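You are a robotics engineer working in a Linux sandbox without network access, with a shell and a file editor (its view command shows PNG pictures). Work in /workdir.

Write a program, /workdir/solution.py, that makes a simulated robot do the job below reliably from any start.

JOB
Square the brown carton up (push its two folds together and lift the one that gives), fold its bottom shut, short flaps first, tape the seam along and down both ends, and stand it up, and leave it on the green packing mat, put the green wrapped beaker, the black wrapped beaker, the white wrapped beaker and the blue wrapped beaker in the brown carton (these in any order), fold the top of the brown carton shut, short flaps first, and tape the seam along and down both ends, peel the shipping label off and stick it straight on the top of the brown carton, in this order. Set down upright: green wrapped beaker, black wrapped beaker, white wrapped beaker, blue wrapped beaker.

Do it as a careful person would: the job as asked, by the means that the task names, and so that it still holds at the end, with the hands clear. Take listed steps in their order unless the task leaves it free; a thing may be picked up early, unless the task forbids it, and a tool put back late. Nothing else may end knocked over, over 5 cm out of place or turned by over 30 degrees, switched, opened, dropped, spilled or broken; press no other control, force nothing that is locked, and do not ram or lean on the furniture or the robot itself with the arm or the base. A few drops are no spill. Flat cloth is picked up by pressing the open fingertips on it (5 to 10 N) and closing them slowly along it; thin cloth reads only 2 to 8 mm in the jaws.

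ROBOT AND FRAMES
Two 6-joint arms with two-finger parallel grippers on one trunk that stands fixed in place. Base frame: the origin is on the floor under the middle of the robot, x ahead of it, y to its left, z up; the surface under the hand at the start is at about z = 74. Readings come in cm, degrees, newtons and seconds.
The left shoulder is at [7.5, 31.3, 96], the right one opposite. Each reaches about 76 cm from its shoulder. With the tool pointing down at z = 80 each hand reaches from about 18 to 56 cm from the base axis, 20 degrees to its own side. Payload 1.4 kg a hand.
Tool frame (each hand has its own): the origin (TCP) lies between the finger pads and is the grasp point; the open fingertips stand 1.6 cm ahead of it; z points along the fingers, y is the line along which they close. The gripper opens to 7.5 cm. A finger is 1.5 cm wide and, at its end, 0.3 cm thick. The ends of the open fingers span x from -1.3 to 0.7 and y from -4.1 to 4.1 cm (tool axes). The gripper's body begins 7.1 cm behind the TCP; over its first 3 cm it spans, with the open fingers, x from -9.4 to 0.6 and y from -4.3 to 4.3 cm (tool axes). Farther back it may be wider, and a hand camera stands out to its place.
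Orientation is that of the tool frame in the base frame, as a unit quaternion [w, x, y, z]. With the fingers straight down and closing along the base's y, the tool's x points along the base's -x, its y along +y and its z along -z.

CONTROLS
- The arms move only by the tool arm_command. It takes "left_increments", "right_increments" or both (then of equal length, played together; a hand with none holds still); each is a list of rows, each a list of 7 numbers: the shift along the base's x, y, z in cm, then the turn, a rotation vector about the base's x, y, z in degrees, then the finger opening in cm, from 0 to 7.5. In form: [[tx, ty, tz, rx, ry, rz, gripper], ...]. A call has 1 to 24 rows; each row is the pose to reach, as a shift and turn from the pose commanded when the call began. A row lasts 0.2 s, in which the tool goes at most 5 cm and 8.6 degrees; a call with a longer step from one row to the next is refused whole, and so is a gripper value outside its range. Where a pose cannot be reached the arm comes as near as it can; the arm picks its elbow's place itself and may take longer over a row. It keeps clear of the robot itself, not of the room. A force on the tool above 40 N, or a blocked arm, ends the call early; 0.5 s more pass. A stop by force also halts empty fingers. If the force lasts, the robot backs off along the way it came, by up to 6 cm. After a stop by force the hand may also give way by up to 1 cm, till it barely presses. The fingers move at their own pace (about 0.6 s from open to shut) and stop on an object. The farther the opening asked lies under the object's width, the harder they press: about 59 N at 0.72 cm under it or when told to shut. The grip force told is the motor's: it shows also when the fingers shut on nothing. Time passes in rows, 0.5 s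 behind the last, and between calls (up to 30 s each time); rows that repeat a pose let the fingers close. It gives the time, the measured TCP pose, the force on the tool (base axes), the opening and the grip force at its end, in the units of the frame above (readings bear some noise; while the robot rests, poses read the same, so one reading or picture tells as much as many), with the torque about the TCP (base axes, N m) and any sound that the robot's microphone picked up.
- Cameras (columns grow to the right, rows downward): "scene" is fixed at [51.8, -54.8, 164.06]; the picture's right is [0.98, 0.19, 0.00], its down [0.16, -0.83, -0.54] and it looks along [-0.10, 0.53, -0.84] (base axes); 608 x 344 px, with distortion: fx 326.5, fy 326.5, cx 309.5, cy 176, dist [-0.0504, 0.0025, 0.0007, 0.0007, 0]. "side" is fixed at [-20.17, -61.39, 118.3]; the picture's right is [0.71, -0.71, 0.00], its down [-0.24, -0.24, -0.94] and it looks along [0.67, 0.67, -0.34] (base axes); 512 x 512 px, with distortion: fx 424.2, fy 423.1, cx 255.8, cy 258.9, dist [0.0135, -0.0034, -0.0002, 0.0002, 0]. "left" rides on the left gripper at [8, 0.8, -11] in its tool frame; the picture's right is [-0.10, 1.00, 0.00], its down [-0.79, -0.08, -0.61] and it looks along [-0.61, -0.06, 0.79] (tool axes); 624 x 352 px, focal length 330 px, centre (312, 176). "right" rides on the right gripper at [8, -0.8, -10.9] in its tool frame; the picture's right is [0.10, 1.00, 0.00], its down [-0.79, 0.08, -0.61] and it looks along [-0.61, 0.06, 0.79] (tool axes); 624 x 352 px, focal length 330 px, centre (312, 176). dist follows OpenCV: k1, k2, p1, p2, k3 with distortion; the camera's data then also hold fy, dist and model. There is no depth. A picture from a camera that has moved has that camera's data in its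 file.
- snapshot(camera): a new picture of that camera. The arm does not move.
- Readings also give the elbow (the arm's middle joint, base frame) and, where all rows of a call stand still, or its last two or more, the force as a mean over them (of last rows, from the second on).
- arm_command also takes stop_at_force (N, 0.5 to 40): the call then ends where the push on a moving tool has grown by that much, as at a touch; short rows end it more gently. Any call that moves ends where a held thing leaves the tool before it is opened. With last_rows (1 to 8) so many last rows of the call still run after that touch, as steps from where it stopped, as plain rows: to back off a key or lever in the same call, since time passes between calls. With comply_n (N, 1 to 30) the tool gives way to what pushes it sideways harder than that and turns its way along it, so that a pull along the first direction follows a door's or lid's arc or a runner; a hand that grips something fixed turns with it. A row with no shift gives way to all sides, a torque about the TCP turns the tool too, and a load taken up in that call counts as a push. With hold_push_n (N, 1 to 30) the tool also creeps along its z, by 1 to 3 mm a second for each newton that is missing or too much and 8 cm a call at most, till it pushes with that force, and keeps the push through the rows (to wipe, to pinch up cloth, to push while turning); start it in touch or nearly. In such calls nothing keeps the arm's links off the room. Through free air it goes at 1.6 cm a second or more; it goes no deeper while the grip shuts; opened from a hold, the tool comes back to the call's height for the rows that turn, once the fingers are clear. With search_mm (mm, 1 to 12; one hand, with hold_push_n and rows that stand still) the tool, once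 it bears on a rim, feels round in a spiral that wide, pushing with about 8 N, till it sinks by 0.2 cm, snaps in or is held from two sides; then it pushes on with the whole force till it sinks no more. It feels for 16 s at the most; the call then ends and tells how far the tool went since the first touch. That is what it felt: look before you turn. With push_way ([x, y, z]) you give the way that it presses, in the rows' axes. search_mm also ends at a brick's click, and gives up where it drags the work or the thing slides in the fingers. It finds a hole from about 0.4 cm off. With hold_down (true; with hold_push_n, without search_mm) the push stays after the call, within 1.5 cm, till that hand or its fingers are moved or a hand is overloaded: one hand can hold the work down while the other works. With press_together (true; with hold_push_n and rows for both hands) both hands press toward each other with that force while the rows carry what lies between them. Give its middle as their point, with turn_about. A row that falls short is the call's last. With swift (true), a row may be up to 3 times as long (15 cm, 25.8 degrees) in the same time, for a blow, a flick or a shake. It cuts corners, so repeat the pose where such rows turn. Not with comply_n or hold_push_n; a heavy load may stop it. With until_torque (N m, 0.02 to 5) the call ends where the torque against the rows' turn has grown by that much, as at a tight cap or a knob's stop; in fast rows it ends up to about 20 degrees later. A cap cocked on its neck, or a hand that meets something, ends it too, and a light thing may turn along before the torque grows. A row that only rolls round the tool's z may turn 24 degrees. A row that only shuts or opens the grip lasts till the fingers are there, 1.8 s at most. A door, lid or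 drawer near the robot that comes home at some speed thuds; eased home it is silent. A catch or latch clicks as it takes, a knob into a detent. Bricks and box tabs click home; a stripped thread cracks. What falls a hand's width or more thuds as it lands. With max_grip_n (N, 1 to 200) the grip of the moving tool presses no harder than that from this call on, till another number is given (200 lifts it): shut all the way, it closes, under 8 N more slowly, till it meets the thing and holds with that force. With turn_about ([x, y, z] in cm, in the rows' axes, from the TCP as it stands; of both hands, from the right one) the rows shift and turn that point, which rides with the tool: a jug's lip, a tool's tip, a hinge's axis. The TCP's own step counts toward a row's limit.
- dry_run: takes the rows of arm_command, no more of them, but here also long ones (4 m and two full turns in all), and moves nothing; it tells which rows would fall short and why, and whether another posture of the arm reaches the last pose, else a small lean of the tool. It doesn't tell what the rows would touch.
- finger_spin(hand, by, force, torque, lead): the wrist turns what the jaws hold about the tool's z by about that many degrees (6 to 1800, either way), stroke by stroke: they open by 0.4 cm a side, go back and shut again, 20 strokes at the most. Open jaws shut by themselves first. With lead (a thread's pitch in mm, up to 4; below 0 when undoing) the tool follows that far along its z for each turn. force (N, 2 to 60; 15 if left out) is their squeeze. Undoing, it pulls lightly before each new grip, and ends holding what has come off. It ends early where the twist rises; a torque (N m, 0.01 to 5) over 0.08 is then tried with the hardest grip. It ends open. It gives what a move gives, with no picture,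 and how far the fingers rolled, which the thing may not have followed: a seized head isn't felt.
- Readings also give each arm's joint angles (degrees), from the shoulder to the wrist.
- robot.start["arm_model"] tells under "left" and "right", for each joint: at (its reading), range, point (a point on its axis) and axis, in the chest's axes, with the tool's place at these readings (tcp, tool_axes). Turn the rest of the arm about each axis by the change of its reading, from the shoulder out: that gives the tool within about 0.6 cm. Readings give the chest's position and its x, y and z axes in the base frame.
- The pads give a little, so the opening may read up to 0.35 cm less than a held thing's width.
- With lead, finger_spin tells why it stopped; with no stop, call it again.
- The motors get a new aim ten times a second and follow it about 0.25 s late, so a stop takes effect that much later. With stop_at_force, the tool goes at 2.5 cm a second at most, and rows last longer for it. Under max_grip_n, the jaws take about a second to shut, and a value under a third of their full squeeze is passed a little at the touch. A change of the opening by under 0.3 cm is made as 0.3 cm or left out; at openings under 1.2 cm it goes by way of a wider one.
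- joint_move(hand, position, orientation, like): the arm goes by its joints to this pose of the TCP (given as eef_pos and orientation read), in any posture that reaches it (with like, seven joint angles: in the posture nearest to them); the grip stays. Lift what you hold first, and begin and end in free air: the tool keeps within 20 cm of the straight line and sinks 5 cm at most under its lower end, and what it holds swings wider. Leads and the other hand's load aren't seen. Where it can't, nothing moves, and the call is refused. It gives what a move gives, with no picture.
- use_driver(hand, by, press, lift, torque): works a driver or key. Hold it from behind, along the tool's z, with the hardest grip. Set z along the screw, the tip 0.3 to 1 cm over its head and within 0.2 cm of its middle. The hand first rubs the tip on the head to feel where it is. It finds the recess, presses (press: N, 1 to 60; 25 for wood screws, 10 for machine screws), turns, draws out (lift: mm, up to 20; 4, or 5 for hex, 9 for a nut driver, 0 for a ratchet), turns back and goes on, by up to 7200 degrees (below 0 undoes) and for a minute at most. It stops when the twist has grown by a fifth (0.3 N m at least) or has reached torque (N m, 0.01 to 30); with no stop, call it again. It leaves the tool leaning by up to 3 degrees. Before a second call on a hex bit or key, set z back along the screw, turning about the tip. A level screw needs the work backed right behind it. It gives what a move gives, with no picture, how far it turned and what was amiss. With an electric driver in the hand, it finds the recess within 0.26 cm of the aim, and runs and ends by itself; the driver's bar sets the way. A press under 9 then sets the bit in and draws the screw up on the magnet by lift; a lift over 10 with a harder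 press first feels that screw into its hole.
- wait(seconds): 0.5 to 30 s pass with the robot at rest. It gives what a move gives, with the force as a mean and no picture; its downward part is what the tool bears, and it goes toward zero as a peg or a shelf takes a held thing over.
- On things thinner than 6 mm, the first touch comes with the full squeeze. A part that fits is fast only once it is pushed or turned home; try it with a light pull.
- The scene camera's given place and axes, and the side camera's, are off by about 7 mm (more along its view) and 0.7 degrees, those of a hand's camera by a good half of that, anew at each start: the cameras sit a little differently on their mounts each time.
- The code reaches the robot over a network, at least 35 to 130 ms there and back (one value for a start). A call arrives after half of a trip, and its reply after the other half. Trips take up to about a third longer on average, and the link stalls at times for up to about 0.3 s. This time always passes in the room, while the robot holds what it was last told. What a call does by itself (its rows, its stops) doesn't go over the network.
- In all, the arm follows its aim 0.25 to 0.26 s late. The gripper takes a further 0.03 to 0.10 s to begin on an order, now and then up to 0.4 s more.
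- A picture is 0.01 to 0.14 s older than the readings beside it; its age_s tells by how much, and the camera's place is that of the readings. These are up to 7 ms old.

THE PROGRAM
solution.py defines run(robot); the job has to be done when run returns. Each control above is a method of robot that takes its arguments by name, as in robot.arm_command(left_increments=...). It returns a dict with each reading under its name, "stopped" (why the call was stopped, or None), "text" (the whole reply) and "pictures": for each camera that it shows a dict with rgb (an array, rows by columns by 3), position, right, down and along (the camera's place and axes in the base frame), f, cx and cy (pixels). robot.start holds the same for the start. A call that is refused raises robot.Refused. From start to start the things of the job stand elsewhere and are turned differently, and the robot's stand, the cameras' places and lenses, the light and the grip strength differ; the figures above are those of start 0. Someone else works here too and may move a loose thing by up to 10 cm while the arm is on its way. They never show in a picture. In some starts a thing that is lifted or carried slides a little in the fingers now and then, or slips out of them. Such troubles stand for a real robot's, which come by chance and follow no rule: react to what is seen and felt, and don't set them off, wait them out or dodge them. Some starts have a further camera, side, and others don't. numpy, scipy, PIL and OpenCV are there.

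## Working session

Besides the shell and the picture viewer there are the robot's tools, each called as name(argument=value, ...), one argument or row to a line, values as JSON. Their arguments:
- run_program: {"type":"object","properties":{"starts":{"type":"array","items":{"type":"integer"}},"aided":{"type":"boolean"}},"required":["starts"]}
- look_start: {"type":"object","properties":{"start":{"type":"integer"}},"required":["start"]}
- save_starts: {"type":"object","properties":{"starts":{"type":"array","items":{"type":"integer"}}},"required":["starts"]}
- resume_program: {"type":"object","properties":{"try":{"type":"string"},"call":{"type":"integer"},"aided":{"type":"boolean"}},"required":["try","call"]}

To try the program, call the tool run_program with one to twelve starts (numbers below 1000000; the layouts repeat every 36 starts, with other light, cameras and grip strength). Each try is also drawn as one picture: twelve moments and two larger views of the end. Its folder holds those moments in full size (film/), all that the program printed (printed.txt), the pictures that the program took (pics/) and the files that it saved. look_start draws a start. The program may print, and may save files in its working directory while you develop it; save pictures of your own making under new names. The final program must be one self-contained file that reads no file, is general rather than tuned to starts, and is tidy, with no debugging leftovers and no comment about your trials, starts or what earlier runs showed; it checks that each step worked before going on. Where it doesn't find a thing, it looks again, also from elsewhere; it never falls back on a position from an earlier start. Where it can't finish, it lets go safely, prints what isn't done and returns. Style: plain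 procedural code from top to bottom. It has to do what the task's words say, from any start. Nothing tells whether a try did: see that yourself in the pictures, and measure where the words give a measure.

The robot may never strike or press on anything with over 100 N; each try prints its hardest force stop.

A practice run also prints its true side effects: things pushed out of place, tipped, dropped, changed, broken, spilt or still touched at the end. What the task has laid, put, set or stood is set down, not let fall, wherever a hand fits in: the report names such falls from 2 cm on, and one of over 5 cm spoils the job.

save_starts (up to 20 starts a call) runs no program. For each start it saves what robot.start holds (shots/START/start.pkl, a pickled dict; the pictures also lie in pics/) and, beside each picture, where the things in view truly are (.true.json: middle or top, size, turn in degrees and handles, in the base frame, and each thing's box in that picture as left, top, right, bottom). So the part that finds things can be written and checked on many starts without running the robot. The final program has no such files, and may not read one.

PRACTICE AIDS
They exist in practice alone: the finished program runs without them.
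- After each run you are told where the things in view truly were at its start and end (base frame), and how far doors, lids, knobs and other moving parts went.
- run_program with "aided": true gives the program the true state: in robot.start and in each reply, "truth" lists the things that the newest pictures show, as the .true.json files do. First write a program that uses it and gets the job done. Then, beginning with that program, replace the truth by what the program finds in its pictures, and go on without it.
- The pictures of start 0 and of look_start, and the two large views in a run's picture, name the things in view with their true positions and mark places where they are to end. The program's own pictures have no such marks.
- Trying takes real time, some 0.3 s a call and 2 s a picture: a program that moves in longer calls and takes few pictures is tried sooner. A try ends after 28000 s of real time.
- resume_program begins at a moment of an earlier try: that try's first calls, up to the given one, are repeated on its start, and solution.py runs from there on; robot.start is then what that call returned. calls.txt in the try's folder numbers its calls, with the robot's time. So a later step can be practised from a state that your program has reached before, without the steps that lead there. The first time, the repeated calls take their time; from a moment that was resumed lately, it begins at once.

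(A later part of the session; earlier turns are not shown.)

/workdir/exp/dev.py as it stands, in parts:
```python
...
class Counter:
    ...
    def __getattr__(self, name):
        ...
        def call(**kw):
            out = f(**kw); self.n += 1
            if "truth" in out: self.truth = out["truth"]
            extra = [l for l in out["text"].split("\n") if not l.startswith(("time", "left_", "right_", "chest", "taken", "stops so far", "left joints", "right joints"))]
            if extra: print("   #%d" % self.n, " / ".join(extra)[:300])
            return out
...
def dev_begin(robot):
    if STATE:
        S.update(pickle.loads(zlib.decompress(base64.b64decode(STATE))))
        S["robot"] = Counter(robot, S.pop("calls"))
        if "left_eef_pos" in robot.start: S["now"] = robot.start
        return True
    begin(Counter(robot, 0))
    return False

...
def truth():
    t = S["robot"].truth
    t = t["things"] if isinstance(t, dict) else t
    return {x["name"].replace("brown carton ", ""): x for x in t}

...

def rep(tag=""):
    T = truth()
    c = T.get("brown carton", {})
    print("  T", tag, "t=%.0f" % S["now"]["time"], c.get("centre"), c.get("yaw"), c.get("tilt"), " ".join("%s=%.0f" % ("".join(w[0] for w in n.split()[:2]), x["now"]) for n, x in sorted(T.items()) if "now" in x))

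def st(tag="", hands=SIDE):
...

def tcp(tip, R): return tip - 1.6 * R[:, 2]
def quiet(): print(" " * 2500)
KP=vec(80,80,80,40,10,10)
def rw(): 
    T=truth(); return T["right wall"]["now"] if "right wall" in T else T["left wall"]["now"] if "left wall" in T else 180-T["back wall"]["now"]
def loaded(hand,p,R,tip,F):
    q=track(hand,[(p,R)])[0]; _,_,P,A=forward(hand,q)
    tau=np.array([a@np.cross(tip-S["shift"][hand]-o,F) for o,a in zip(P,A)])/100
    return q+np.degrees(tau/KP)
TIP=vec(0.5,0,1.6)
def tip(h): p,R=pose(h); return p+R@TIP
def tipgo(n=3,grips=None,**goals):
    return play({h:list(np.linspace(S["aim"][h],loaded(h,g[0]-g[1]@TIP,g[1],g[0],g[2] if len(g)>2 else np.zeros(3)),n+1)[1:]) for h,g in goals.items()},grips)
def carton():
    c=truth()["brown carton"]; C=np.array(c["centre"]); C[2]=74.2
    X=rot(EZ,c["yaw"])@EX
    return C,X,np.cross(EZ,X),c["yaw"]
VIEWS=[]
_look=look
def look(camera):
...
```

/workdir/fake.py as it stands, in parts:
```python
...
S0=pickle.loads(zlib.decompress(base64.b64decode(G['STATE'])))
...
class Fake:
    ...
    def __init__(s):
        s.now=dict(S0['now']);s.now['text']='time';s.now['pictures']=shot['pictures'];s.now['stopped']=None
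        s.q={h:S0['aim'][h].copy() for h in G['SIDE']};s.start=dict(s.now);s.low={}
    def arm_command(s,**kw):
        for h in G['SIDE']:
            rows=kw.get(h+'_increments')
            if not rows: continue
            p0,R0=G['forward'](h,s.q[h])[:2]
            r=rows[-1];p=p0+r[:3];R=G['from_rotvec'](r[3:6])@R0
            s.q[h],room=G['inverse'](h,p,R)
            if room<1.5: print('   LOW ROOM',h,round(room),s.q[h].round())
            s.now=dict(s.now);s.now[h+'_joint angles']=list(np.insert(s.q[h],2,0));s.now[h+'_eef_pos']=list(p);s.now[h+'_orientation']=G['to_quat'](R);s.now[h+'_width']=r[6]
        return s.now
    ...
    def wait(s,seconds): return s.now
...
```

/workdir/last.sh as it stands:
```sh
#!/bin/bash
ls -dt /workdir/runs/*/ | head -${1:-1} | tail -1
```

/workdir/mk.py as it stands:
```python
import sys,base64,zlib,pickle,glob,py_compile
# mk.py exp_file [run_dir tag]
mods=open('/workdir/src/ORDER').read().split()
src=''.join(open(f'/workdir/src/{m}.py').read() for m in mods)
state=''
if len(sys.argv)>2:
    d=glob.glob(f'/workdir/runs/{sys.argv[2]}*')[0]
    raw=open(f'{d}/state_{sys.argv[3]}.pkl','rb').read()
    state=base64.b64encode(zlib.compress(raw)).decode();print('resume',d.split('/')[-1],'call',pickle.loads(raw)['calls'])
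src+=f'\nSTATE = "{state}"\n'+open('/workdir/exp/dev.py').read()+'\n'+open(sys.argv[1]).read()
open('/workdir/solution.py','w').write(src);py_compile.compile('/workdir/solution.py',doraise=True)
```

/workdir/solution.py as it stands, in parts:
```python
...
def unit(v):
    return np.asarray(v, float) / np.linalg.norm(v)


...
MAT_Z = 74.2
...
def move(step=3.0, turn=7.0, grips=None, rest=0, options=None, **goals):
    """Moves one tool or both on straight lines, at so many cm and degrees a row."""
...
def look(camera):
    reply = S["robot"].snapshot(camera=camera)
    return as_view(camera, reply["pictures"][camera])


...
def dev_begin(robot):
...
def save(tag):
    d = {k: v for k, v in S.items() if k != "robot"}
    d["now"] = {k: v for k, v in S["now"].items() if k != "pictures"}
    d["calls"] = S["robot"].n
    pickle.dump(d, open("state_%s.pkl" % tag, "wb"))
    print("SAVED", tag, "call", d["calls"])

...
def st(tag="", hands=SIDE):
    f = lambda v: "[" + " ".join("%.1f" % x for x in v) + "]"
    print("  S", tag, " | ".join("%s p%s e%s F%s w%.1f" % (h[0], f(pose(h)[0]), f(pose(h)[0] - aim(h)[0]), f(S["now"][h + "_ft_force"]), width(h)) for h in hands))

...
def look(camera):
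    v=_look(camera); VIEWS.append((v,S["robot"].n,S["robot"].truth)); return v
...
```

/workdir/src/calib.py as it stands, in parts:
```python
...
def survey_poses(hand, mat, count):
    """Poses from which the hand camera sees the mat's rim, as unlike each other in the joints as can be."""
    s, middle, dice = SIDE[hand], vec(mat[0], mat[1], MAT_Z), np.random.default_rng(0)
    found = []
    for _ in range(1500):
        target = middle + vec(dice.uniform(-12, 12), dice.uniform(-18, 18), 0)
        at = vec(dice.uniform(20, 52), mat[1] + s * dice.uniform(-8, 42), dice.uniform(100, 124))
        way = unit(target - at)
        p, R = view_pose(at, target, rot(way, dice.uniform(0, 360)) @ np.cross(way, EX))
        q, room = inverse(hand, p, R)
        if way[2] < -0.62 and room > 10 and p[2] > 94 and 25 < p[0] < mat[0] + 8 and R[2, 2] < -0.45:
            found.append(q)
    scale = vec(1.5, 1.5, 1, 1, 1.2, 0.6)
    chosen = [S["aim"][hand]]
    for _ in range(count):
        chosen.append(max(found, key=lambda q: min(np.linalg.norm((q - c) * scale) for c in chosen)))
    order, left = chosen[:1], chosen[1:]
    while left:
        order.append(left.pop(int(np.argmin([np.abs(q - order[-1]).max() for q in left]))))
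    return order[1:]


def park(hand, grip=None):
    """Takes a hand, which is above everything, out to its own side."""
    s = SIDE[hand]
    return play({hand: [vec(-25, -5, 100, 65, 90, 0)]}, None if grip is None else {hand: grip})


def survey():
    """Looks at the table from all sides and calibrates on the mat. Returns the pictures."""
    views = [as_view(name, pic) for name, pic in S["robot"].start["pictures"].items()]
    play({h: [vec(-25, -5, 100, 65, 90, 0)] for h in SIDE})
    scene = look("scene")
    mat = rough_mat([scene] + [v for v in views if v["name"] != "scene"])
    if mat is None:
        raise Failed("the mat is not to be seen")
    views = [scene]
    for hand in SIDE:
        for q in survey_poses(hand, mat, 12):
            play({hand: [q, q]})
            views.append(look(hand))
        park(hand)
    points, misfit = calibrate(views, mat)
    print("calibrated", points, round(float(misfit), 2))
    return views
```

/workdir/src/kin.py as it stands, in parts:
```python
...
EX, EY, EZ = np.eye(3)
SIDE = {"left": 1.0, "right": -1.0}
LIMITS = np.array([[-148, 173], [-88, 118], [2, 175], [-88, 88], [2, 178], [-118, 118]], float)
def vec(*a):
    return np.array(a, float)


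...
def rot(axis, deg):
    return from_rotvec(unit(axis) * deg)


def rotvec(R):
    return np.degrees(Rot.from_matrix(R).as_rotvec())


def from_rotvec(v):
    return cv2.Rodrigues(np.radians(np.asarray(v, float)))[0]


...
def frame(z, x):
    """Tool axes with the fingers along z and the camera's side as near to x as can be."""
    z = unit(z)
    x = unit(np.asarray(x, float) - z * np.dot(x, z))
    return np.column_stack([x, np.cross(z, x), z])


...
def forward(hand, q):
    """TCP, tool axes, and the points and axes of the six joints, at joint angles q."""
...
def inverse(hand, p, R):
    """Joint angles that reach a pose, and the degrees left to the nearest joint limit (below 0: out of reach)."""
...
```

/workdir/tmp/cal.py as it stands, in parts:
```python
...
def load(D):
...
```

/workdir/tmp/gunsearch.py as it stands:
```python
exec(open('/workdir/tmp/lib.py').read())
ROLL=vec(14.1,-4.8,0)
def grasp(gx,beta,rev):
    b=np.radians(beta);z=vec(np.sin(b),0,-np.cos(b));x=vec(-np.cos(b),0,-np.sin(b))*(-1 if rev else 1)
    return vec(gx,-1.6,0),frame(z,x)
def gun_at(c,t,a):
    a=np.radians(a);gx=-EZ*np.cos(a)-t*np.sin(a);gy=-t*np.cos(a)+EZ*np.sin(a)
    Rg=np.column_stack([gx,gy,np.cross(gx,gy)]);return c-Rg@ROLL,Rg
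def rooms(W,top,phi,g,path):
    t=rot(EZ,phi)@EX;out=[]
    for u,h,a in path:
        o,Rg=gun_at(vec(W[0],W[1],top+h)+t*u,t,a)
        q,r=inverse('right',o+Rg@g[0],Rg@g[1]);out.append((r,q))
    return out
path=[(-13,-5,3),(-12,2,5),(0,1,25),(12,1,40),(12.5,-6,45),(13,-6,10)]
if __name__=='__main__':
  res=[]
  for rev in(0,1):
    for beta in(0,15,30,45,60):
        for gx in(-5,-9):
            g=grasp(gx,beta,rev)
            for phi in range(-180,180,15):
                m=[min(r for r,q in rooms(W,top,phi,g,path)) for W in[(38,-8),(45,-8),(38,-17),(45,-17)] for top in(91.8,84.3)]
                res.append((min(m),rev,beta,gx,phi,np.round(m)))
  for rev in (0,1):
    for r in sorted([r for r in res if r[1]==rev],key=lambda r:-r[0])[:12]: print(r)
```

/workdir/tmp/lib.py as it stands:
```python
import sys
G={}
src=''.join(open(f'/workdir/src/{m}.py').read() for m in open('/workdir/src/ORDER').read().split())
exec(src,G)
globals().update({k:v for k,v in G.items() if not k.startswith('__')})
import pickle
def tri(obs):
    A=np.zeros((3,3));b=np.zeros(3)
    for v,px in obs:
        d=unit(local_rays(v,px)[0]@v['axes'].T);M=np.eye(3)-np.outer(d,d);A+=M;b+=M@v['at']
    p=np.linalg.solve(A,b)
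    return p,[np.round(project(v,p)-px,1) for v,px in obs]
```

View /workdir/runs/021_start2/film.png

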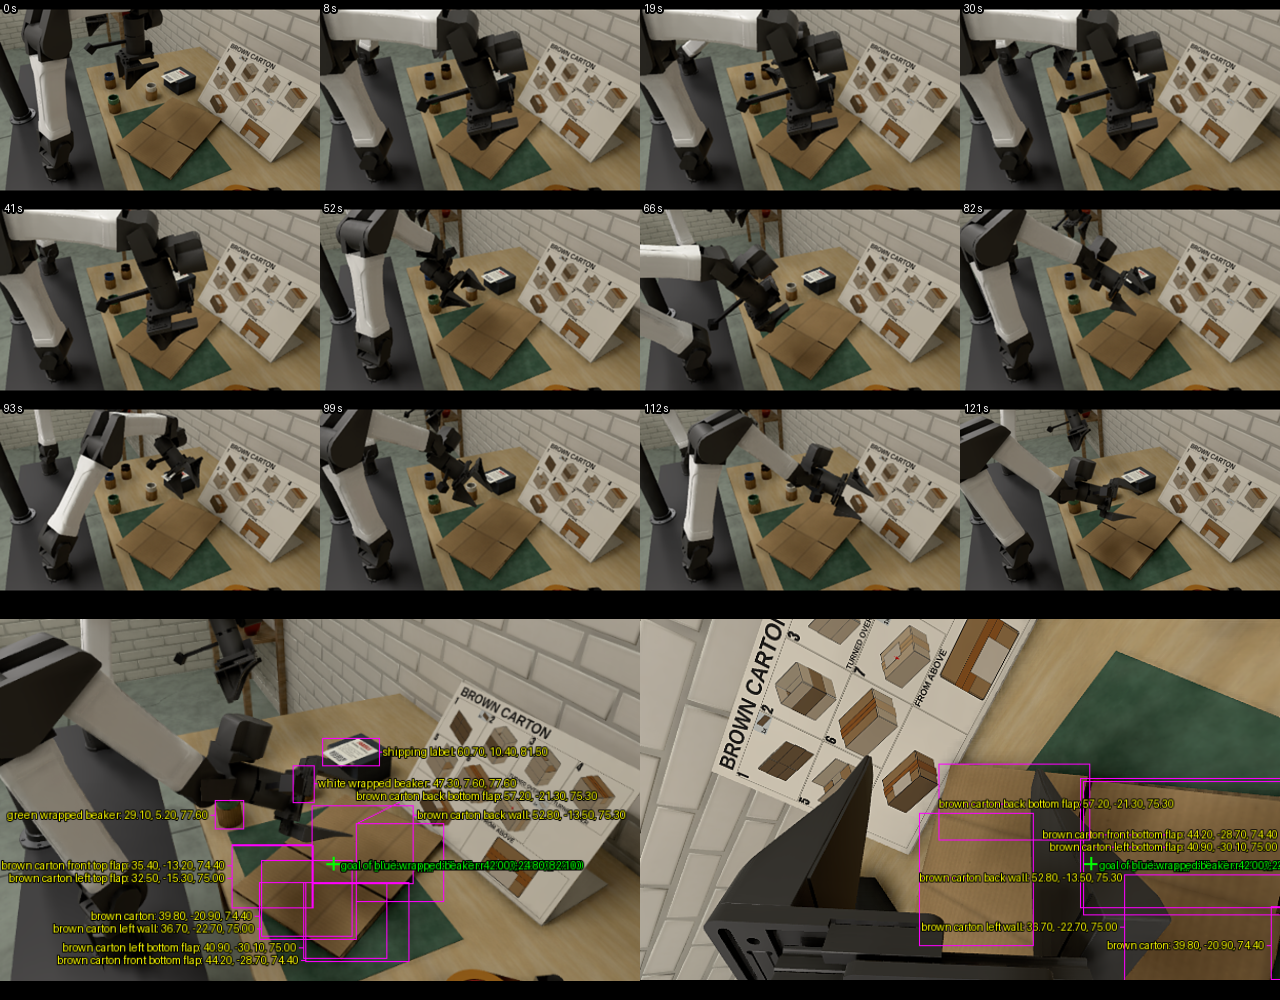

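```bash
cd /workdir && cat > src/move.py <<'E'


# ---------------------------------------------------------------- moving the arms

S = {}
LINK_MASS = (1.47, 0.98, 0.47, 0.4, 0.7)
FLEX = vec(0, 0.05, 0.04, 0.25, 0.1, 0)
PLAY = vec(0, 0, 0, 0.07, 0.18, 0)
STIFFNESS = vec(80, 80, 80, 40, 10, 10)
FRICTION = vec(0.15, 0.46, 0.44, 0.33, 0.3, 0.25)
TIP = vec(0.3, 0, 1.6)
HOME = vec(-25, -5, 100, 65, 90, 0)


class Failed(Exception):
    """A step that could not be done."""


def begin(robot):
    S["robot"], S["now"] = robot, robot.start
    S["offset"] = {h: np.zeros(6) for h in SIDE}
    S["shift"] = {h: np.zeros(3) for h in SIDE}
    S["mount"] = {h: np.zeros(6) for h in SIDE}
    S["grip"] = {h: 7.5 for h in SIDE}
    for key in ("sent", "goal", "push", "drag"):
        S[key] = {}
    for hand in SIDE:
        take_stock(hand)


def take_stock(hand):
    """Goes on from where the arm is, as the robot does after a stop."""
    S["sent"][hand], S["goal"][hand] = joints(hand), joints(hand)
    S["push"][hand], S["drag"][hand] = np.zeros(6), np.zeros(6)


def joints(hand):
    return np.delete(np.array(S["now"][hand + "_joint angles"], float), 2)


def width(hand):
    return float(S["now"][hand + "_width"])


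def sag(hand, q):
    """How far the gears give under the arm's weight, in degrees, beyond what the motors read."""
    p, R, P, A = forward(hand, q)
    at = np.array([(P[1] + P[2]) / 2, (P[2] + P[3]) / 2, (P[3] + P[4]) / 2, P[4] + 2 * R[:, 2], P[4] + 8 * R[:, 2]])
    torque = np.zeros(6)
    for j in range(1, 6):
        arm = (np.array(LINK_MASS)[j - 1:, None] * (at[j - 1:] - P[j])).sum(0) / 100
        torque[j] = 9.81 * (A[j][1] * arm[0] - A[j][0] * arm[1])
    return FLEX * torque + PLAY * np.tanh(torque / 0.1)


def true_pose(hand, q):
    p, R = forward(hand, q + S["offset"][hand] + sag(hand, q))[:2]
    return p + S["shift"][hand], R


def pose(hand):
    """Where the tool is."""
    return true_pose(hand, joints(hand))


def aim(hand):
    """Where the tool was last told to be."""
    return true_pose(hand, S["goal"][hand])


def tip(hand):
    p, R = pose(hand)
    return p + R @ TIP


def tip_at(point, R, force=(0, 0, 0)):
    """The waypoint that has the fingertips at a point, pushing with a force."""
    return point - R @ TIP, R, np.asarray(force, float)


def solve(hand, p, R):
    """Motor angles for a true pose, and the room left to the joints' ends."""
    q, room = inverse(hand, p - S["shift"][hand], R)
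    q = q - S["offset"][hand]
    q = q - sag(hand, q)
    return q, min(room, np.min(q - LIMITS[:, 0]), np.min(LIMITS[:, 1] - q))


def within_limits(q):
    return np.clip(q, LIMITS[:, 0] + vec(1, 1, 22, 1, 1, 1), LIMITS[:, 1] - 1)


def reach(hand, p, R):
    """Joint angles for a pose; one that is a little out of reach is met as nearly as the joints allow."""
    q, room = solve(hand, p, R)
    if room < -12:
        raise Failed("a pose is out of the %s arm's reach" % hand)
    if room < 1:
        def miss(x):
            at, axes = true_pose(hand, x)
            return np.append(at + axes @ TIP - p - R @ TIP, 0.1 * rotvec(axes @ R.T))
        low, high = within_limits(LIMITS[:, 0]), within_limits(LIMITS[:, 1])
        q = least_squares(miss, np.clip(q, low + 0.1, high - 0.1), bounds=(low, high), max_nfev=8).x
    return q


def play(tracks, grips=None, **options):
    """Runs rows of (joint angles, push) on one arm or both. Returns False if a call was stopped or fell short.

    The joints are springs with friction, so each is sent beyond its goal by what the push and the friction take."""
    count = max(len(t) for t in tracks.values())
    S["grip"].update(grips or {})
    knots = {}
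    for h, t in tracks.items():
        knots[h] = [S["sent"][h]]
        for q, push in list(t) + [t[-1]] * (count - len(t)):
            p, _, P, A = forward(h, q)
            lead = np.degrees((np.cross(p - P, push[:3]) / 100 + push[3:]) * A).sum(1) / STIFFNESS
            before = knots[h][-1] - FRICTION * S["drag"][h]
            S["drag"][h] = np.clip(S["drag"][h] + (q + lead - before) / 0.2, -1, 1)
            knots[h].append(within_limits(q + lead + FRICTION * S["drag"][h]))
        S["goal"][h], S["push"][h] = t[-1]
    rows = {h: [] for h in tracks}
    for k in range(count):
        parts = 1
        while any(too_long(h, np.linspace(knots[h][k], knots[h][k + 1], parts + 1)) for h in tracks):
            parts += 1
        for h in tracks:
            rows[h] += list(np.linspace(knots[h][k], knots[h][k + 1], parts + 1)[1:])
    for first in range(0, len(rows[next(iter(rows))]), 24):
        args = {}
        for h in rows:
            p0, R0 = forward(h, S["sent"][h])[:2]
            steps = [forward(h, q)[:2] for q in rows[h][first:first + 24]]
            args[h + "_increments"] = [[float(v) for v in (*(p - p0), *rotvec(R @ R0.T), S["grip"][h])] for p, R in steps]
            S["sent"][h] = rows[h][first:first + 24][-1]
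        S["now"] = S["robot"].arm_command(**args, **options)
        if S["now"]["stopped"] or "out of reach" in S["now"]["text"]:
            for h in rows:
                take_stock(h)
            return False
    return True


def too_long(hand, track):
    poses = [forward(hand, q)[:2] for q in track]
    return any(np.linalg.norm(b[0] - a[0]) > 4.5 or np.linalg.norm(rotvec(b[1] @ a[1].T)) > 8.0 for a, b in zip(poses, poses[1:]))


def follow(step=3.0, turn=7.0, grips=None, rest=0, options=None, **paths):
    """Takes one tool or both through waypoints (place, axes[, force[, torque]]) at so many cm and degrees a row."""
    last = {h: (*aim(h), S["push"][h]) for h in paths}
    tracks = {h: [] for h in paths}
    for k in range(max(len(path) for path in paths.values())):
        goals = {}
        for h, path in paths.items():
            p, R, *push = path[min(k, len(path) - 1)]
            goals[h] = (np.asarray(p, float), R, np.concatenate(push + [np.zeros(6)])[:6])
        spins = {h: rotvec(goals[h][1] @ last[h][1].T) for h in paths}
        count = max(max(np.linalg.norm(goals[h][0] - last[h][0]) / step, np.linalg.norm(spins[h]) / turn,
                        np.linalg.norm((goals[h][2] - last[h][2])[:3]) / 3, 1) for h in paths)
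        for t in np.linspace(0, 1, int(np.ceil(count - 0.01)) + 1)[1:]:
            for h in paths:
                (p0, R0, push0), (p1, _, push1) = last[h], goals[h]
                tracks[h].append((reach(h, p0 + (p1 - p0) * t, from_rotvec(spins[h] * t) @ R0), push0 + (push1 - push0) * t))
        last = goals
    return play({h: t + t[-1:] * rest for h, t in tracks.items()}, grips, **(options or {}))


def go(hand, *path, grip=None, **how):
    return follow(grips=None if grip is None else {hand: grip}, **{hand: path}, **how)


def moved(hand, d):
    """The waypoint that lies so far from where the tool was last told to be."""
    p, R = aim(hand)
    return p + d, R


def swing(grips=None, **goals):
    """Goes to a pose, or to joint angles, by the joints, through free air."""
    return play({h: [(g if len(g) == 6 else reach(h, *g[:2]), np.zeros(6))] for h, g in goals.items()}, grips)


def set_grip(force=None, **grips):
    return play({h: [(S["goal"][h], S["push"][h])] * 2 for h in grips}, grips, **({"max_grip_n": force} if force else {}))


def pause(seconds):
    S["now"] = S["robot"].wait(seconds=seconds)


def hand_axes(heading, forward_lean=0.0, side_lean=0.0):
    """Tool axes: fingers down with the camera behind them, leant to the left and forward, then turned to a heading."""
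    return rot(EZ, heading) @ rot(EY, -forward_lean) @ rot(EX, side_lean) @ frame(-EZ, -EX)
E
python3 - <<'E'
import re
s=open('/workdir/src/calib.py').read()
s=s.replace('chosen = [S["aim"][hand]]','chosen = [S["goal"][hand]]')
s=s.replace('and R[2, 2] < -0.45:','and R[2, 2] < -0.45 and q[2] < 135:')
a=s.index('def park(');b=s.index('def survey(')
s=s[:a]+s[b:]
s=s.replace('play({h: [vec(-25, -5, 100, 65, 90, 0)] for h in SIDE})','swing(left=HOME, right=HOME)').replace('play({hand: [q, q]})','swing(**{hand: q})').replace('park(hand)','swing(**{hand: HOME})')
open('/workdir/src/calib.py','w').write(s)
d=open('/workdir/exp/dev.py').read()
a=d.index('def tcp(');b=d.index('VIEWS=[]')
d=d[:a]+'''def quiet(): print(" " * 2500)
def rw():
    T=truth(); return T["right wall"]["now"] if "right wall" in T else T["left wall"]["now"] if "left wall" in T else 180-T["back wall"]["now"]
def true_box():
    """centre, [u,v,w] with w toward the bottom flaps, wall angle"""
    T=truth(); th=rw(); a=np.radians(th); d=vec(np.cos(a),np.sin(a),0); n=vec(np.sin(a),-np.cos(a),0)
    mid={"front":-7.5*d-0.175*EY,"back":7.5*d+0.175*EY,"right":11*EX+0.175*n,"left":-11*EX-0.175*n}
    A=[];B=[]
    for k,m in mid.items():
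        x=T.get("brown carton" if k=="front" else k+" wall")
        if x: A.append(m);B.append(x["centre"])
        for e,sg in (("bottom",1),("top",-1)):
            x=T.get("%s %s flap"%(k,e))
            if x: A.append(m+sg*EZ*(5.1 if k in("front","back") else 4.7));B.append(x["pivot"])
    A=np.array(A);B=np.array(B,float)
    R=Rot.align_vectors(B-B.mean(0),A-A.mean(0))[0].as_matrix()
    return B.mean(0)-R@A.mean(0),R,th
'''+d[b:]
d=d.replace('''        if "left_eef_pos" in robot.start: S["now"] = robot.start
''','''        if "left_eef_pos" in robot.start: S["now"] = robot.start
        if "sent" not in S:
            S["sent"]=dict(S["aim"]);S["goal"]=dict(S["aim"]);S["push"]={h:np.zeros(6) for h in SIDE};S["drag"]={h:np.zeros(6) for h in SIDE}
''')
d=d.replace('''def rep(tag=""):
    T = truth()
    c = T.get("brown carton", {})
    print("  T", tag, "t=%.0f" % S["now"]["time"], c.get("centre"), c.get("yaw"), c.get("tilt"), ''','''def rep(tag=""):
    T = truth()
    try: c, R, th = true_box(); c = "c%s u%s w%s" % (c.round(1), R[:, 0].round(2), R[:, 2].round(2))
    except Exception: c = "?"
    print("  T", tag, "t=%.0f" % S["now"]["time"], c, ''')
d=d.replace('" / ".join(extra)[:300])','" / ".join(extra).replace("hand out of reach, approached as far as the arm can","SHORT")[:200])')
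open('/workdir/exp/dev.py','w').write(d)
f=open('/workdir/fake.py').read()
f=f.replace("s.q={h:S0['aim'][h].copy()","s.q={h:S0.get('sent',S0.get('aim'))[h].copy()").replace("if room<1.5:","if room<0.5:")
open('/workdir/fake.py','w').write(f)
E
cat > tmp/pinch.py <<'E'
exec(open('/workdir/tmp/lib.py').read())
for hand,k in (('right',1),('left',-1)):
  for yaw in (-105,-90,-75):
    for gam in (25,40,55):
        out=[]
        for m in [(40,-5),(48,-5),(40,-25),(48,-25)]:
            u=rot(EZ,yaw)@EX;w=np.cross(u,EZ);C=vec(m[0],m[1]+1,74.55);r=[];q3=[];wx=[]
            for th in (40,65,90,115,140):
                d=u*np.cos(np.radians(th))+EZ*np.sin(np.radians(th));g=np.radians(gam)
                R=frame(-w*np.cos(g)-d*np.sin(g),-d);p=C+k*11*u+8.5*d+10*w
                q,room=inverse(hand,p,R);r.append(room);q3.append(q[2]);wx.append(forward(hand,q)[2][3:5,0].min())
            out.append("%3.0f q3 %3.0f x%2.0f"%(min(r),max(q3),min(wx)))
        print(hand,yaw,gam,' | '.join(out))
E
python3 tmp/pinch.py
```

```text
right -105 25 -161 q3 181 x 7 | -47 q3 174 x13 | -90 q3 194 x 8 | -17 q3 178 x14
right -105 40 -155 q3 186 x 7 | -19 q3 176 x15 |  -3 q3 178 x12 |   9 q3 166 x18
right -105 55 -26 q3 187 x11 |  -7 q3 169 x19 |  11 q3 164 x16 |  24 q3 151 x23
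right -90 25 -77 q3 185 x10 | -26 q3 169 x18 | -28 q3 189 x10 |  -8 q3 171 x18
right -90 40 -15 q3 179 x14 |  13 q3 162 x22 |  -0 q3 175 x15 |  16 q3 159 x23
right -90 55   8 q3 167 x19 |  25 q3 150 x27 |  15 q3 160 x20 |  30 q3 144 x28
right -75 25 -14 q3 176 x14 |   5 q3 159 x21 | -73 q3 186 x10 | -26 q3 168 x18
right -75 40  10 q3 165 x18 |  29 q3 146 x24 |  -8 q3 178 x14 |  11 q3 162 x21
right -75 55  25 q3 150 x23 |  31 q3 131 x30 |  10 q3 165 x19 |  25 q3 150 x26
left -105 25 -26 q3 171 x15 |  -1 q3 154 x21 |   4 q3 145 x16 |  14 q3 132 x23
left -105 40  13 q3 162 x19 |  26 q3 144 x25 | -45 q3 142 x18 | -47 q3 127 x25
left -105 55  26 q3 149 x23 |  30 q3 129 x30 | -91 q3 134 x20 | -105 q3 116 x26
left -90 25 -56 q3 176 x11 | -21 q3 164 x18 | -88 q3 143 x14 | -80 q3 134 x21
left -90 40 -22 q3 177 x14 |   7 q3 161 x22 | -122 q3 146 x17 | -133 q3 135 x23
left -90 55   1 q3 170 x18 |   0 q3 152 x26 | -151 q3 144 x20 | -172 q3 130 x25
left -75 25 -14 q3 174 x 9 | -15 q3 166 x14 | -172 q3 126 x10 | -185 q3 124 x17
left -75 40 -27 q3 180 x10 | -29 q3 168 x16 | -191 q3 135 x12 | -211 q3 130 x19
left -75 55 -33 q3 180 x12 | -53 q3 165 x19 | -206 q3 140 x15 | -234 q3 131 x22
```

```bash
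cd /workdir && cat > exp/e8.py <<'E'
def run(robot):
    dev_begin(robot)
    look("scene")
    c,B,th=true_box(); u=unit(B[:,0]*vec(1,1,0)); yaw=np.degrees(np.arctan2(u[1],u[0]))
    mid=vec(c[0],c[1],MAT_Z)
    g,lam=6.0,20
    RL=hand_axes(yaw+90,15,-25); RR=hand_axes(yaw+90,15,lam)
    yt=-u*np.cos(np.radians(lam))+EZ*np.sin(np.radians(lam)); zt=-u*np.sin(np.radians(lam))-EZ*np.cos(np.radians(lam))
    fl=mid-18.9*u; fr=mid+18.9*u+g/2*yt
    swing(left=tip_at(fl-2*u+14*EZ,RL),right=tip_at(fr+2*u+14*EZ,RR),grips={"left":0,"right":g})
    follow(left=[tip_at(fl-1.5*u+EZ,RL),tip_at(fl-0.3*u,RL,-5*EZ)],right=[tip_at(fr+1.5*u+EZ,RR),tip_at(fr+0.8*u,RR,-2*EZ)],step=2)
    st("down")
    for F,up in [(3,0),(8,0),(12,0),(16,1.5),(20,2)]:
        tl=tip("left"); tr=tl+37.4*u; tr[2]=74.1+up
        follow(left=[tip_at(tl,RL,F*u-8*EZ)],right=[tip_at(tr+g/2*yt,RR,-F*u)],step=0.7); print("[%d: %.0f]"%(F,rw()),end="")
    tl=tip("left"); tl[2]=MAT_Z
    def corner(th):
        a=np.radians(th); K=tl+22.5*u+0.35*EZ+15.3*(u*np.cos(a)+EZ*np.sin(a))
        if th<70: return K+min(1.8,0.7+th/30)*zt+g/2*yt
        return K-g*np.sin(a+np.radians(lam))/np.sin(a)*u-g/2*yt
    def arc(th,F,D):
        follow(left=[tip_at(tl,hand_axes(yaw+90,15,-25-min(25,th/4)),F*u-5*EZ)],right=[tip_at(corner(th),RR,-F*u-D*EZ)],step=1); print("(%d: %.0f %d)"%(th,rw(),truth()["brown carton"]["tilt"]),end="")
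    for a in [(12,19,0),(20,16,0),(30,13,0),(45,9,0),(60,6,0),(75,4,2),(90,3,5),(104,2,8)]: arc(*a)
    print(); st("104"); shot("scene","right")
    go("left",(aim("left")[0]-3*u+4*EZ,aim("left")[1]),(aim("left")[0]-12*u+20*EZ,RL)); rep("left away")
    for top in (132,140,148):
        for th,D in [(115,7),(125,5),(top,4)]:
            go("right",tip_at(corner(th),RR,-D*EZ),step=1); print("(%d: %.0f)"%(th,rw()),end="")
        st("top",["right"]); shot("scene")
        go("right",*[tip_at(corner(th)+e*EZ,RR) for th,e in [(125,0),(110,0.3),(95,1),(90,3)]],step=1); pause(2); rep("rest")
        if rw()>85: break
        go("right",tip_at(corner(rw()),RR,-8*EZ),tip_at(corner(100),RR,-2*u-9*EZ),step=1)
    go("right",moved("right",6*EZ)); rep("end"); save("square")
    quiet()
E
python3 mk.py exp/e8.py 008 cal && cat > fake.py <<'E'
# runs solution.py against a robot that just follows the rows (checks reach and crashes only)
import sys,pickle,glob,os,numpy as np
os.chdir('/workdir/tmp')
G={};exec(compile(open('/workdir/solution.py').read(),'solution.py','exec'),G)
import base64,zlib
S0=pickle.loads(zlib.decompress(base64.b64decode(G['STATE'])))
shot=pickle.load(open('/workdir/shots/1/start.pkl','rb'))
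class Fake:
    Refused=Exception
    def __init__(s):
        s.now=dict(S0['now']);s.now['text']='time';s.now['pictures']=shot['pictures'];s.now['stopped']=None
        s.q={h:S0.get('sent',S0.get('aim'))[h].copy() for h in G['SIDE']};s.start=dict(s.now);s.n=0
    def arm_command(s,**kw):
        s.n+=1
        for h in G['SIDE']:
            rows=kw.get(h+'_increments')
            if not rows: continue
            p0,R0=G['forward'](h,s.q[h])[:2];low=(99,0)
            for r in rows:
                p=p0+r[:3];R=G['from_rotvec'](r[3:6])@R0
                q,room=G['inverse'](h,p,R);low=min(low,(room,q),key=lambda x:x[0])
            s.q[h]=q
            if low[0]<1.5: print('   LOW ROOM call',s.n,h,round(low[0]),low[1].round())
            s.now=dict(s.now);s.now[h+'_joint angles']=list(np.insert(s.q[h],2,0));s.now[h+'_eef_pos']=list(p);s.now[h+'_orientation']=G['to_quat'](R);s.now[h+'_width']=r[6]
        return s.now
    def snapshot(s,camera): return s.now
    def wait(s,seconds): return s.now
G['st']=G['rep']=G['quiet']=G['save']=G['dump']=G['print']=lambda *a,**k:None
G['run'](Fake());print('fake ok')
E
python3 fake.py
```

```text
resume 008_start1 call 52
fake ok
```

resume_program(
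  try="008_start1",
  call=52,
  aided=true,
)

```text
start 1: the program ran to its end; ended at 166 s after 44 calls; force stops 0; side effects: none; picture: runs/022_start1/film.png
truly, at the start (base frame, cm): brown carton middle [45.6, -1.2, 74.4], turned -87.0 degrees; green packing mat top [42.5, -5.0, 74.2], turned -90.0 degrees; green wrapped beaker middle [39.5, 22.9, 77.6], turned 113.0 degrees; brown carton inside top [41.1, -1.4, 82.0], turned -87.0 degrees; black wrapped beaker middle [30.7, 34.4, 77.6], turned -84.0 degrees; white wrapped beaker middle [49.7, 40.9, 77.6], turned -169.0 degrees; blue wrapped beaker middle [38.9, 33.4, 77.6], turned 131.0 degrees; shipping label middle [60.2, 26.6, 81.5], turned -99.0 degrees; brown carton left bottom flap middle [37.0, 2.0, 75.0], turned to 0.0 degrees (shut 90.0, open 0.0); brown carton front bottom flap middle [36.7, -1.6, 74.4], turned to 0.0 degrees (shut 90.0, open 0.0); brown carton left wall middle [45.4, 2.3, 75.0], turned to 2.0 degrees (shut 90.0, open 0.0); brown carton back bottom flap middle [37.4, -16.5, 75.3], turned to 0.0 degrees (shut 90.0, open 0.0); brown carton back wall middle [46.3, -16.1, 75.3], turned to 178.0 degrees (shut 90.0, open 0.0); brown carton left top flap middle [53.9, 2.7, 75.0], turned to 0.0 degrees (shut 90.0, open 0.0); brown carton front top flap middle [54.5, -0.8, 74.4], turned to 0.0 degrees (shut 90.0, open 0.0); brown carton right wall middle [46.5, -19.7, 74.6], turned to 2.0 degrees (shut 90.0, open 0.0)
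truly, at the end (base frame, cm): brown carton middle [45.2, 16.1, 80.2], turned -85.0 degrees; green packing mat top [42.5, -5.0, 74.2], turned -90.0 degrees; green wrapped beaker middle [39.4, 23.2, 77.6], turned 110.0 degrees; brown carton inside top [40.7, 13.9, 87.5], turned -85.0 degrees; black wrapped beaker middle [30.7, 34.4, 77.6], turned -84.0 degrees; white wrapped beaker middle [49.7, 40.9, 77.6], turned -169.0 degrees; blue wrapped beaker middle [38.9, 33.4, 77.6], turned 131.0 degrees; shipping label middle [60.2, 26.6, 81.5], turned -99.0 degrees; brown carton left wall middle [44.9, 19.3, 81.7], turned to 2.0 degrees (shut 90.0, open 0.0); brown carton left top flap middle [53.4, 20.0, 82.0], turned to -1.3 degrees (shut 90.0, open 0.0); brown carton left bottom flap middle [36.5, 18.6, 81.4], turned to 0.1 degrees (shut 90.0, open 0.0); brown carton front top flap middle [54.1, 16.8, 80.5], turned to 1.7 degrees (shut 90.0, open 0.0); brown carton front bottom flap middle [36.4, 15.3, 80.0], turned to 0.3 degrees (shut 90.0, open 0.0); brown carton back wall middle [46.6, 1.4, 77.5], turned to 178.0 degrees (shut 90.0, open 0.0); brown carton back bottom flap middle [37.7, 0.6, 77.3], turned to -0.6 degrees (shut 90.0, open 0.0); brown carton back top flap middle [55.4, 2.1, 77.7], turned to 0.7 degrees (shut 90.0, open 0.0)
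truly, parts that move: brown carton left bottom flap turns from 90 (shut) to 0 (open) degrees: 0 at the start, 0 to 0.1 on the way, 0.1 at the end; brown carton front bottom flap turns from 90 (shut) to 0 (open) degrees: 0 at the start, 0 to 0.3 on the way, 0.3 at the end; brown carton left wall turns from 90 (shut) to 0 (open) degrees: 2 at the start, 2 to 2 on the way, 2 at the end; brown carton back bottom flap turns from 90 (shut) to 0 (open) degrees: 0 at the start, -0.6 to 0 on the way, -0.6 at the end; brown carton back wall turns from 90 (shut) to 0 (open) degrees: 178 at the start, 178 to 178 on the way, 178 at the end; brown carton left top flap turns from 90 (shut) to 0 (open) degrees: 0 at the start, -1.3 to 0 on the way, -1.3 at the end; brown carton front top flap turns from 90 (shut) to 0 (open) degrees: 0 at the start, 0 to 1.7 on the way, 1.7 at the end; brown carton right wall turns from 90 (shut) to 0 (open) degrees: 2 at the start, 2 to 2 on the way, 2 at the end
```

```bash
cd /workdir && cat > p.sh <<'E'
#!/bin/bash
grep -v '^ *$' $(/workdir/last.sh)/printed.txt | cut -c1-${1:-330}
E
chmod +x p.sh && ./p.sh
```

```text
  S down l p[44.5 12.3 75.8] e[-0.4 1.1 0.1] F[-3.2 5.6 10.1] w0.0 | r p[46.3 -26.3 76.2] e[-0.4 -0.3 -0.5] F[0.4 -0.3 0.4] w6.0
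[3: 2][8: 2][12: 2][16: 2][20: 2](12: 2 4)(20: 2 8)(30: 2 11)(45: 2 16)(60: 2 21)(75: 2 22)(90: 2 21)(104: 2 19)
  S 104 l p[45.6 14.8 75.5] e[1.2 2.5 0.2] F[-3.0 12.0 11.1] w0.0 | r p[45.8 -17.1 87.3] e[0.6 -11.2 -2.6] F[-1.8 -21.4 5.4] w6.2
  T left away t=103 c[44.5  7.  89.3] u[ 0.03 -0.97 -0.25] w[-0.65  0.17 -0.74] bt=0 bw=178 lb=0 lt=0 lw=2 rb=-0 rt=-0 rw=2
(115: 2)(125: 2)(132: 2)  S top r p[44.7 -1.4 85.0] e[-0.3 -0.7 -1.4] F[-1.1 -0.6 -0.2] w6.0
  T rest t=112 c[45.9  8.7 78.9] u[ 0.09 -0.97 -0.24] w[-1.   -0.09 -0.02] bb=-1 bw=178 fb=0 ft=2 lb=0 lt=-1 lw=2 rb=1
(115: 2)(125: 2)(140: 2)  S top r p[44.5 -0.5 83.3] e[-0.4 -0.6 -1.6] F[-2.3 -2.1 -0.2] w6.0
  T rest t=133 c[45.9  8.7 78.9] u[ 0.09 -0.97 -0.24] w[-1.   -0.09 -0.02] bb=-1 bw=178 fb=0 ft=2 lb=0 lt=-1 lw=2 rb=1
(115: 2)(125: 2)(148: 2)  S top r p[44.2 -0.3 81.6] e[-0.6 -0.8 -1.5] F[-1.0 -1.4 -0.1] w6.0
  T rest t=154 c[45.9  8.7 78.9] u[ 0.09 -0.97 -0.24] w[-1.   -0.09 -0.02] bb=-1 bw=178 fb=0 ft=2 lb=0 lt=-1 lw=2 rb=1
  T end t=166 c[45.9  8.7 78.9] u[ 0.09 -0.97 -0.24] w[-1.   -0.09 -0.02] bb=-1 bw=178 fb=0 ft=2 lb=0 lt=-1 lw=2 rb=1
SAVED square call 96
```

```bash
cd /workdir && cat > exp/e8.py <<'E'
def run(robot):
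    dev_begin(robot)
    look("scene")
    c,B,th=true_box(); u=unit(B[:,0]*vec(1,1,0)); yaw=np.degrees(np.arctan2(u[1],u[0]))
    mid=vec(c[0],c[1],MAT_Z)
    g,lam=6.0,20
    RL=hand_axes(yaw+90,15,-25); RR=hand_axes(yaw+90,15,8)
    yt=-u*np.cos(np.radians(lam))+EZ*np.sin(np.radians(lam)); zt=-u*np.sin(np.radians(lam))-EZ*np.cos(np.radians(lam))
    fl=mid-18.9*u; fr=mid+18.9*u
    swing(left=tip_at(fl-2*u+14*EZ,RL),right=tip_at(fr+2*u+14*EZ,RR),grips={"left":0,"right":0})
    follow(left=[tip_at(fl-1.2*u+EZ,RL),tip_at(fl-0.8*u+0.1*EZ,RL),tip_at(fl,RL,-2*EZ)],right=[tip_at(fr+1.2*u+EZ,RR),tip_at(fr+0.8*u+0.1*EZ,RR),tip_at(fr,RR)],step=2)
    st("down")
    tl=fl
    for F,up in [(4,0),(8,0),(12,0),(12,1.5),(15,1.5),(18,1.5),(21,1.5),(24,1.5),(28,1.5),(32,1.5)]:
        tr=tl+37.7*u; tr[2]=74.2+up
        follow(left=[tip_at(tl,RL,F*u-6*EZ)],right=[tip_at(tr,RR,-F*u)],step=0.7); span=np.linalg.norm(tip("left")-tip("right"))
        print("[%d: %.1f t%d s%.1f]"%(F,rw(),truth()["brown carton"]["tilt"],span),end="")
        if F in (12,21): st()
        if rw()>6: break
    tl=tip("left"); tl[2]=MAT_Z
    def K(th):
        a=np.radians(th); return tl+22.5*u+0.35*EZ+15.3*(u*np.cos(a)+EZ*np.sin(a))
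    for th,F in [(20,16),(30,13),(45,9),(60,6),(75,4)]:
        follow(left=[tip_at(tl,RL,F*u-5*EZ)],right=[tip_at(K(th)+0.2*u-min(2.5,0.8+th/30)*EZ,RR,-F*u)],step=1); print("(%d: %.0f %d)"%(th,rw(),truth()["brown carton"]["tilt"]),end="")
    follow(left=[tip_at(tl,RL,-4*EZ)],right=[tip_at(K(th)+e*u-2*EZ,RR) for th,e in[(55,0.5),(35,1),(25,3)]],step=1.5); rep("released")
    RR=hand_axes(yaw+90,15,lam)
    def corner(th):
        a=np.radians(th)
        if th<70: return K(th)+min(1.8,0.7+th/30)*zt+g/2*yt
        return K(th)-g*np.sin(a+np.radians(lam))/np.sin(a)*u-g/2*yt
    go("right",moved("right",8*EZ)); go("right",tip_at(corner(30)+3*u+6*EZ,RR),grip=g); go("right",tip_at(corner(22)+1.5*u+1.0*EZ,RR),step=1.5); rep("vee")
    def arc(th,F,D):
        follow(left=[tip_at(tl,hand_axes(yaw+90,15,-25-min(25,th/4)),F*u-5*EZ)],right=[tip_at(corner(th),RR,-F*u-D*EZ)],step=1); print("(%d: %.0f %d)"%(th,rw(),truth()["brown carton"]["tilt"]),end="")
    for a in [(30,6,0),(45,8,0),(60,6,0),(75,4,2),(90,3,5),(104,2,8)]: arc(*a)
    print(); st("104"); shot("scene","right")
    go("left",(aim("left")[0]-3*u+4*EZ,aim("left")[1]),(aim("left")[0]-12*u+20*EZ,RL)); rep("left away")
    for top in (132,140,148):
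        for th,D in [(115,7),(125,5),(top,4)]:
            go("right",tip_at(corner(th),RR,-D*EZ),step=1); print("(%d: %.0f)"%(th,rw()),end="")
        st("top",["right"]); shot("scene")
        go("right",*[tip_at(corner(th)+e*EZ,RR) for th,e in [(125,0),(110,0.3),(95,1),(90,3)]],step=1); pause(2); rep("rest")
        if rw()>85 or rw()<60: break
        go("right",tip_at(corner(rw()),RR,-8*EZ),tip_at(corner(100),RR,-2*u-9*EZ),step=1)
    go("right",moved("right",6*EZ)); rep("end"); save("square")
    quiet()
E
python3 mk.py exp/e8.py 008 cal && python3 fake.py
```

```text
resume 008_start1 call 52
fake ok
```

resume_program(
  try="008_start1",
  call=52,
  aided=true,
)

```text
start 1: the program ran to its end; ended at 124 s after 34 calls; force stops 0; side effects: none; picture: runs/023_start1/film.png
truly, at the start (base frame, cm): brown carton middle [45.6, -1.2, 74.4], turned -87.0 degrees; green packing mat top [42.5, -5.0, 74.2], turned -90.0 degrees; green wrapped beaker middle [39.5, 22.9, 77.6], turned 113.0 degrees; brown carton inside top [41.1, -1.4, 82.0], turned -87.0 degrees; black wrapped beaker middle [30.7, 34.4, 77.6], turned -84.0 degrees; white wrapped beaker middle [49.7, 40.9, 77.6], turned -169.0 degrees; blue wrapped beaker middle [38.9, 33.4, 77.6], turned 131.0 degrees; shipping label middle [60.2, 26.6, 81.5], turned -99.0 degrees; brown carton left bottom flap middle [37.0, 2.0, 75.0], turned to 0.0 degrees (shut 90.0, open 0.0); brown carton front bottom flap middle [36.7, -1.6, 74.4], turned to 0.0 degrees (shut 90.0, open 0.0); brown carton left wall middle [45.4, 2.3, 75.0], turned to 2.0 degrees (shut 90.0, open 0.0); brown carton back bottom flap middle [37.4, -16.5, 75.3], turned to 0.0 degrees (shut 90.0, open 0.0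); brown carton back wall middle [46.3, -16.1, 75.3], turned to 178.0 degrees (shut 90.0, open 0.0); brown carton left top flap middle [53.9, 2.7, 75.0], turned to 0.0 degrees (shut 90.0, open 0.0); brown carton front top flap middle [54.5, -0.8, 74.4], turned to 0.0 degrees (shut 90.0, open 0.0); brown carton right wall middle [46.5, -19.7, 74.6], turned to 2.0 degrees (shut 90.0, open 0.0)
truly, at the end (base frame, cm): brown carton middle [45.3, -1.5, 74.4], turned -87.0 degrees; green packing mat top [42.5, -5.0, 74.2], turned -90.0 degrees; green wrapped beaker middle [39.5, 23.1, 77.6], turned 112.0 degrees; brown carton inside top [40.8, -1.8, 82.0], turned -87.0 degrees; black wrapped beaker middle [30.7, 34.4, 77.6], turned -84.0 degrees; white wrapped beaker middle [49.7, 40.9, 77.6], turned -169.0 degrees; blue wrapped beaker middle [38.9, 33.4, 77.6], turned 131.0 degrees; shipping label middle [60.2, 26.6, 81.5], turned -99.0 degrees; brown carton back wall middle [46.0, -15.6, 80.0], turned to 159.5 degrees (shut 90.0, open 0.0); brown carton back bottom flap middle [37.1, -16.0, 80.0], turned to 0.0 degrees (shut 90.0, open 0.0); brown carton back top flap middle [54.8, -15.1, 80.0], turned to 0.0 degrees (shut 90.0, open 0.0); brown carton right wall middle [46.2, -19.6, 77.0], turned to 20.5 degrees (shut 90.0, open 0.0); brown carton left wall middle [45.1, 2.5, 77.4], turned to 20.5 degrees (shut 90.0, open 0.0); label feeder middle [62.8, 26.2, 77.7], turned -99.0 degrees; brown carton right bottom flap middle [37.7, -20.0, 77.0], turned to -0.0 degrees (shut 90.0, open 0.0); brown carton right top flap middle [54.7, -19.2, 77.0], turned to -0.0 degrees (shut 90.0, open 0.0)
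truly, parts that move: brown carton left bottom flap turns from 90 (shut) to 0 (open) degrees: 0 at the start, 0 to 0 on the way, 0 at the end; brown carton front bottom flap turns from 90 (shut) to 0 (open) degrees: 0 at the start, 0 to 0.1 on the way, 0.1 at the end; brown carton left wall turns from 90 (shut) to 0 (open) degrees: 2 at the start, 2 to 71.3 on the way, 20.5 at the end; brown carton back bottom flap turns from 90 (shut) to 0 (open) degrees: 0 at the start, 0 to 0 on the way, 0 at the end; brown carton back wall turns from 90 (shut) to 0 (open) degrees: 178 at the start, 108.8 to 178 on the way, 159.5 at the end; brown carton left top flap turns from 90 (shut) to 0 (open) degrees: 0 at the start, 0 to 0 on the way, 0 at the end; brown carton front top flap turns from 90 (shut) to 0 (open) degrees: 0 at the start, 0 to 0 on the way, 0 at the end; brown carton right wall turns from 90 (shut) to 0 (open) degrees: 2 at the start, 2 to 71.2 on the way, 20.5 at the end
```

```bash
cd /workdir && ./p.sh
```

```text
  S down l p[44.7 11.7 75.8] e[-0.3 0.8 0.1] F[-3.7 4.6 4.7] w0.0 | r p[46.7 -27.9 75.7] e[-0.1 -0.1 -0.1] F[0.7 -0.2 0.3] w0.0
[4: 2.0 t0 s37.0][8: 2.0 t0 s36.8][12: 2.0 t0 s36.5]  S  l p[44.6 11.3 75.9] e[-0.4 0.4 0.2] F[0.1 12.2 4.7] w0.0 | r p[46.5 -26.2 75.8] e[-0.3 1.5 -0.0] F[-1.0 -10.0 2.6] w0.0
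[12: 2.0 t2 s36.6]  S  l p[44.6 11.3 75.9] e[-0.4 0.4 0.2] F[-1.4 11.7 5.1] w0.0 | r p[46.6 -26.1 77.3] e[-0.2 1.5 -0.0] F[1.7 -8.7 -1.9] w0.0
[15: 2.6 t2 s36.3][18: 7.9 t0 s36.1](20: 20 0)(30: 28 0)(45: 42 0)(60: 55 0)(75: 71 0)  T released t=99 c[45.7 -7.1 77.3] u[ 0.03 -1.   -0.  ] w[-1.   -0.03 -0.  ] bw=158 fb=0 lb=0 lt=0 lw=22 rb=-0 rt=-0 rw=22
  T vee t=103 c[45.7 -7.1 77.3] u[ 0.03 -1.   -0.  ] w[-1.   -0.03  0.  ] bb=0 bw=158 lb=0 lt=0 lw=22 rb=-0 rt=-0 rw=22
(30: 21 0)(45: 20 0)(60: 20 0)(75: 20 0)(90: 20 0)(104: 20 0)
  S 104 l p[44.2 11.1 75.4] e[-0.3 -0.6 0.1] F[-1.1 -1.1 4.9] w0.0 | r p[44.0 -6.7 87.2] e[-1.3 -0.2 -2.7] F[-1.9 0.1 -0.7] w6.0
  T left away t=114 c[45.6 -8.5 77.2] u[ 0.05 -1.   -0.  ] w[-1.   -0.05 -0.  ] bb=0 bt=0 bw=160 fb=0 lb=0 lt=0 lw=20 rw=20
(115: 20)(125: 20)(132: 20)  S top r p[45.0 -1.9 85.1] e[-0.1 -0.5 -1.3] F[-1.0 -1.0 0.1] w6.0
  T rest t=123 c[45.6 -8.5 77.2] u[ 0.05 -1.   -0.  ] w[-1.   -0.05 -0.  ] bb=0 bt=0 bw=160 lb=0 lw=20 rb=-0 rt=-0 rw=20
  T end t=124 c[45.6 -8.5 77.2] u[ 0.05 -1.   -0.  ] w[-1.   -0.05 -0.  ] bb=0 bt=0 bw=160 lw=20 rb=-0 rt=-0 rw=20
SAVED square call 86
```

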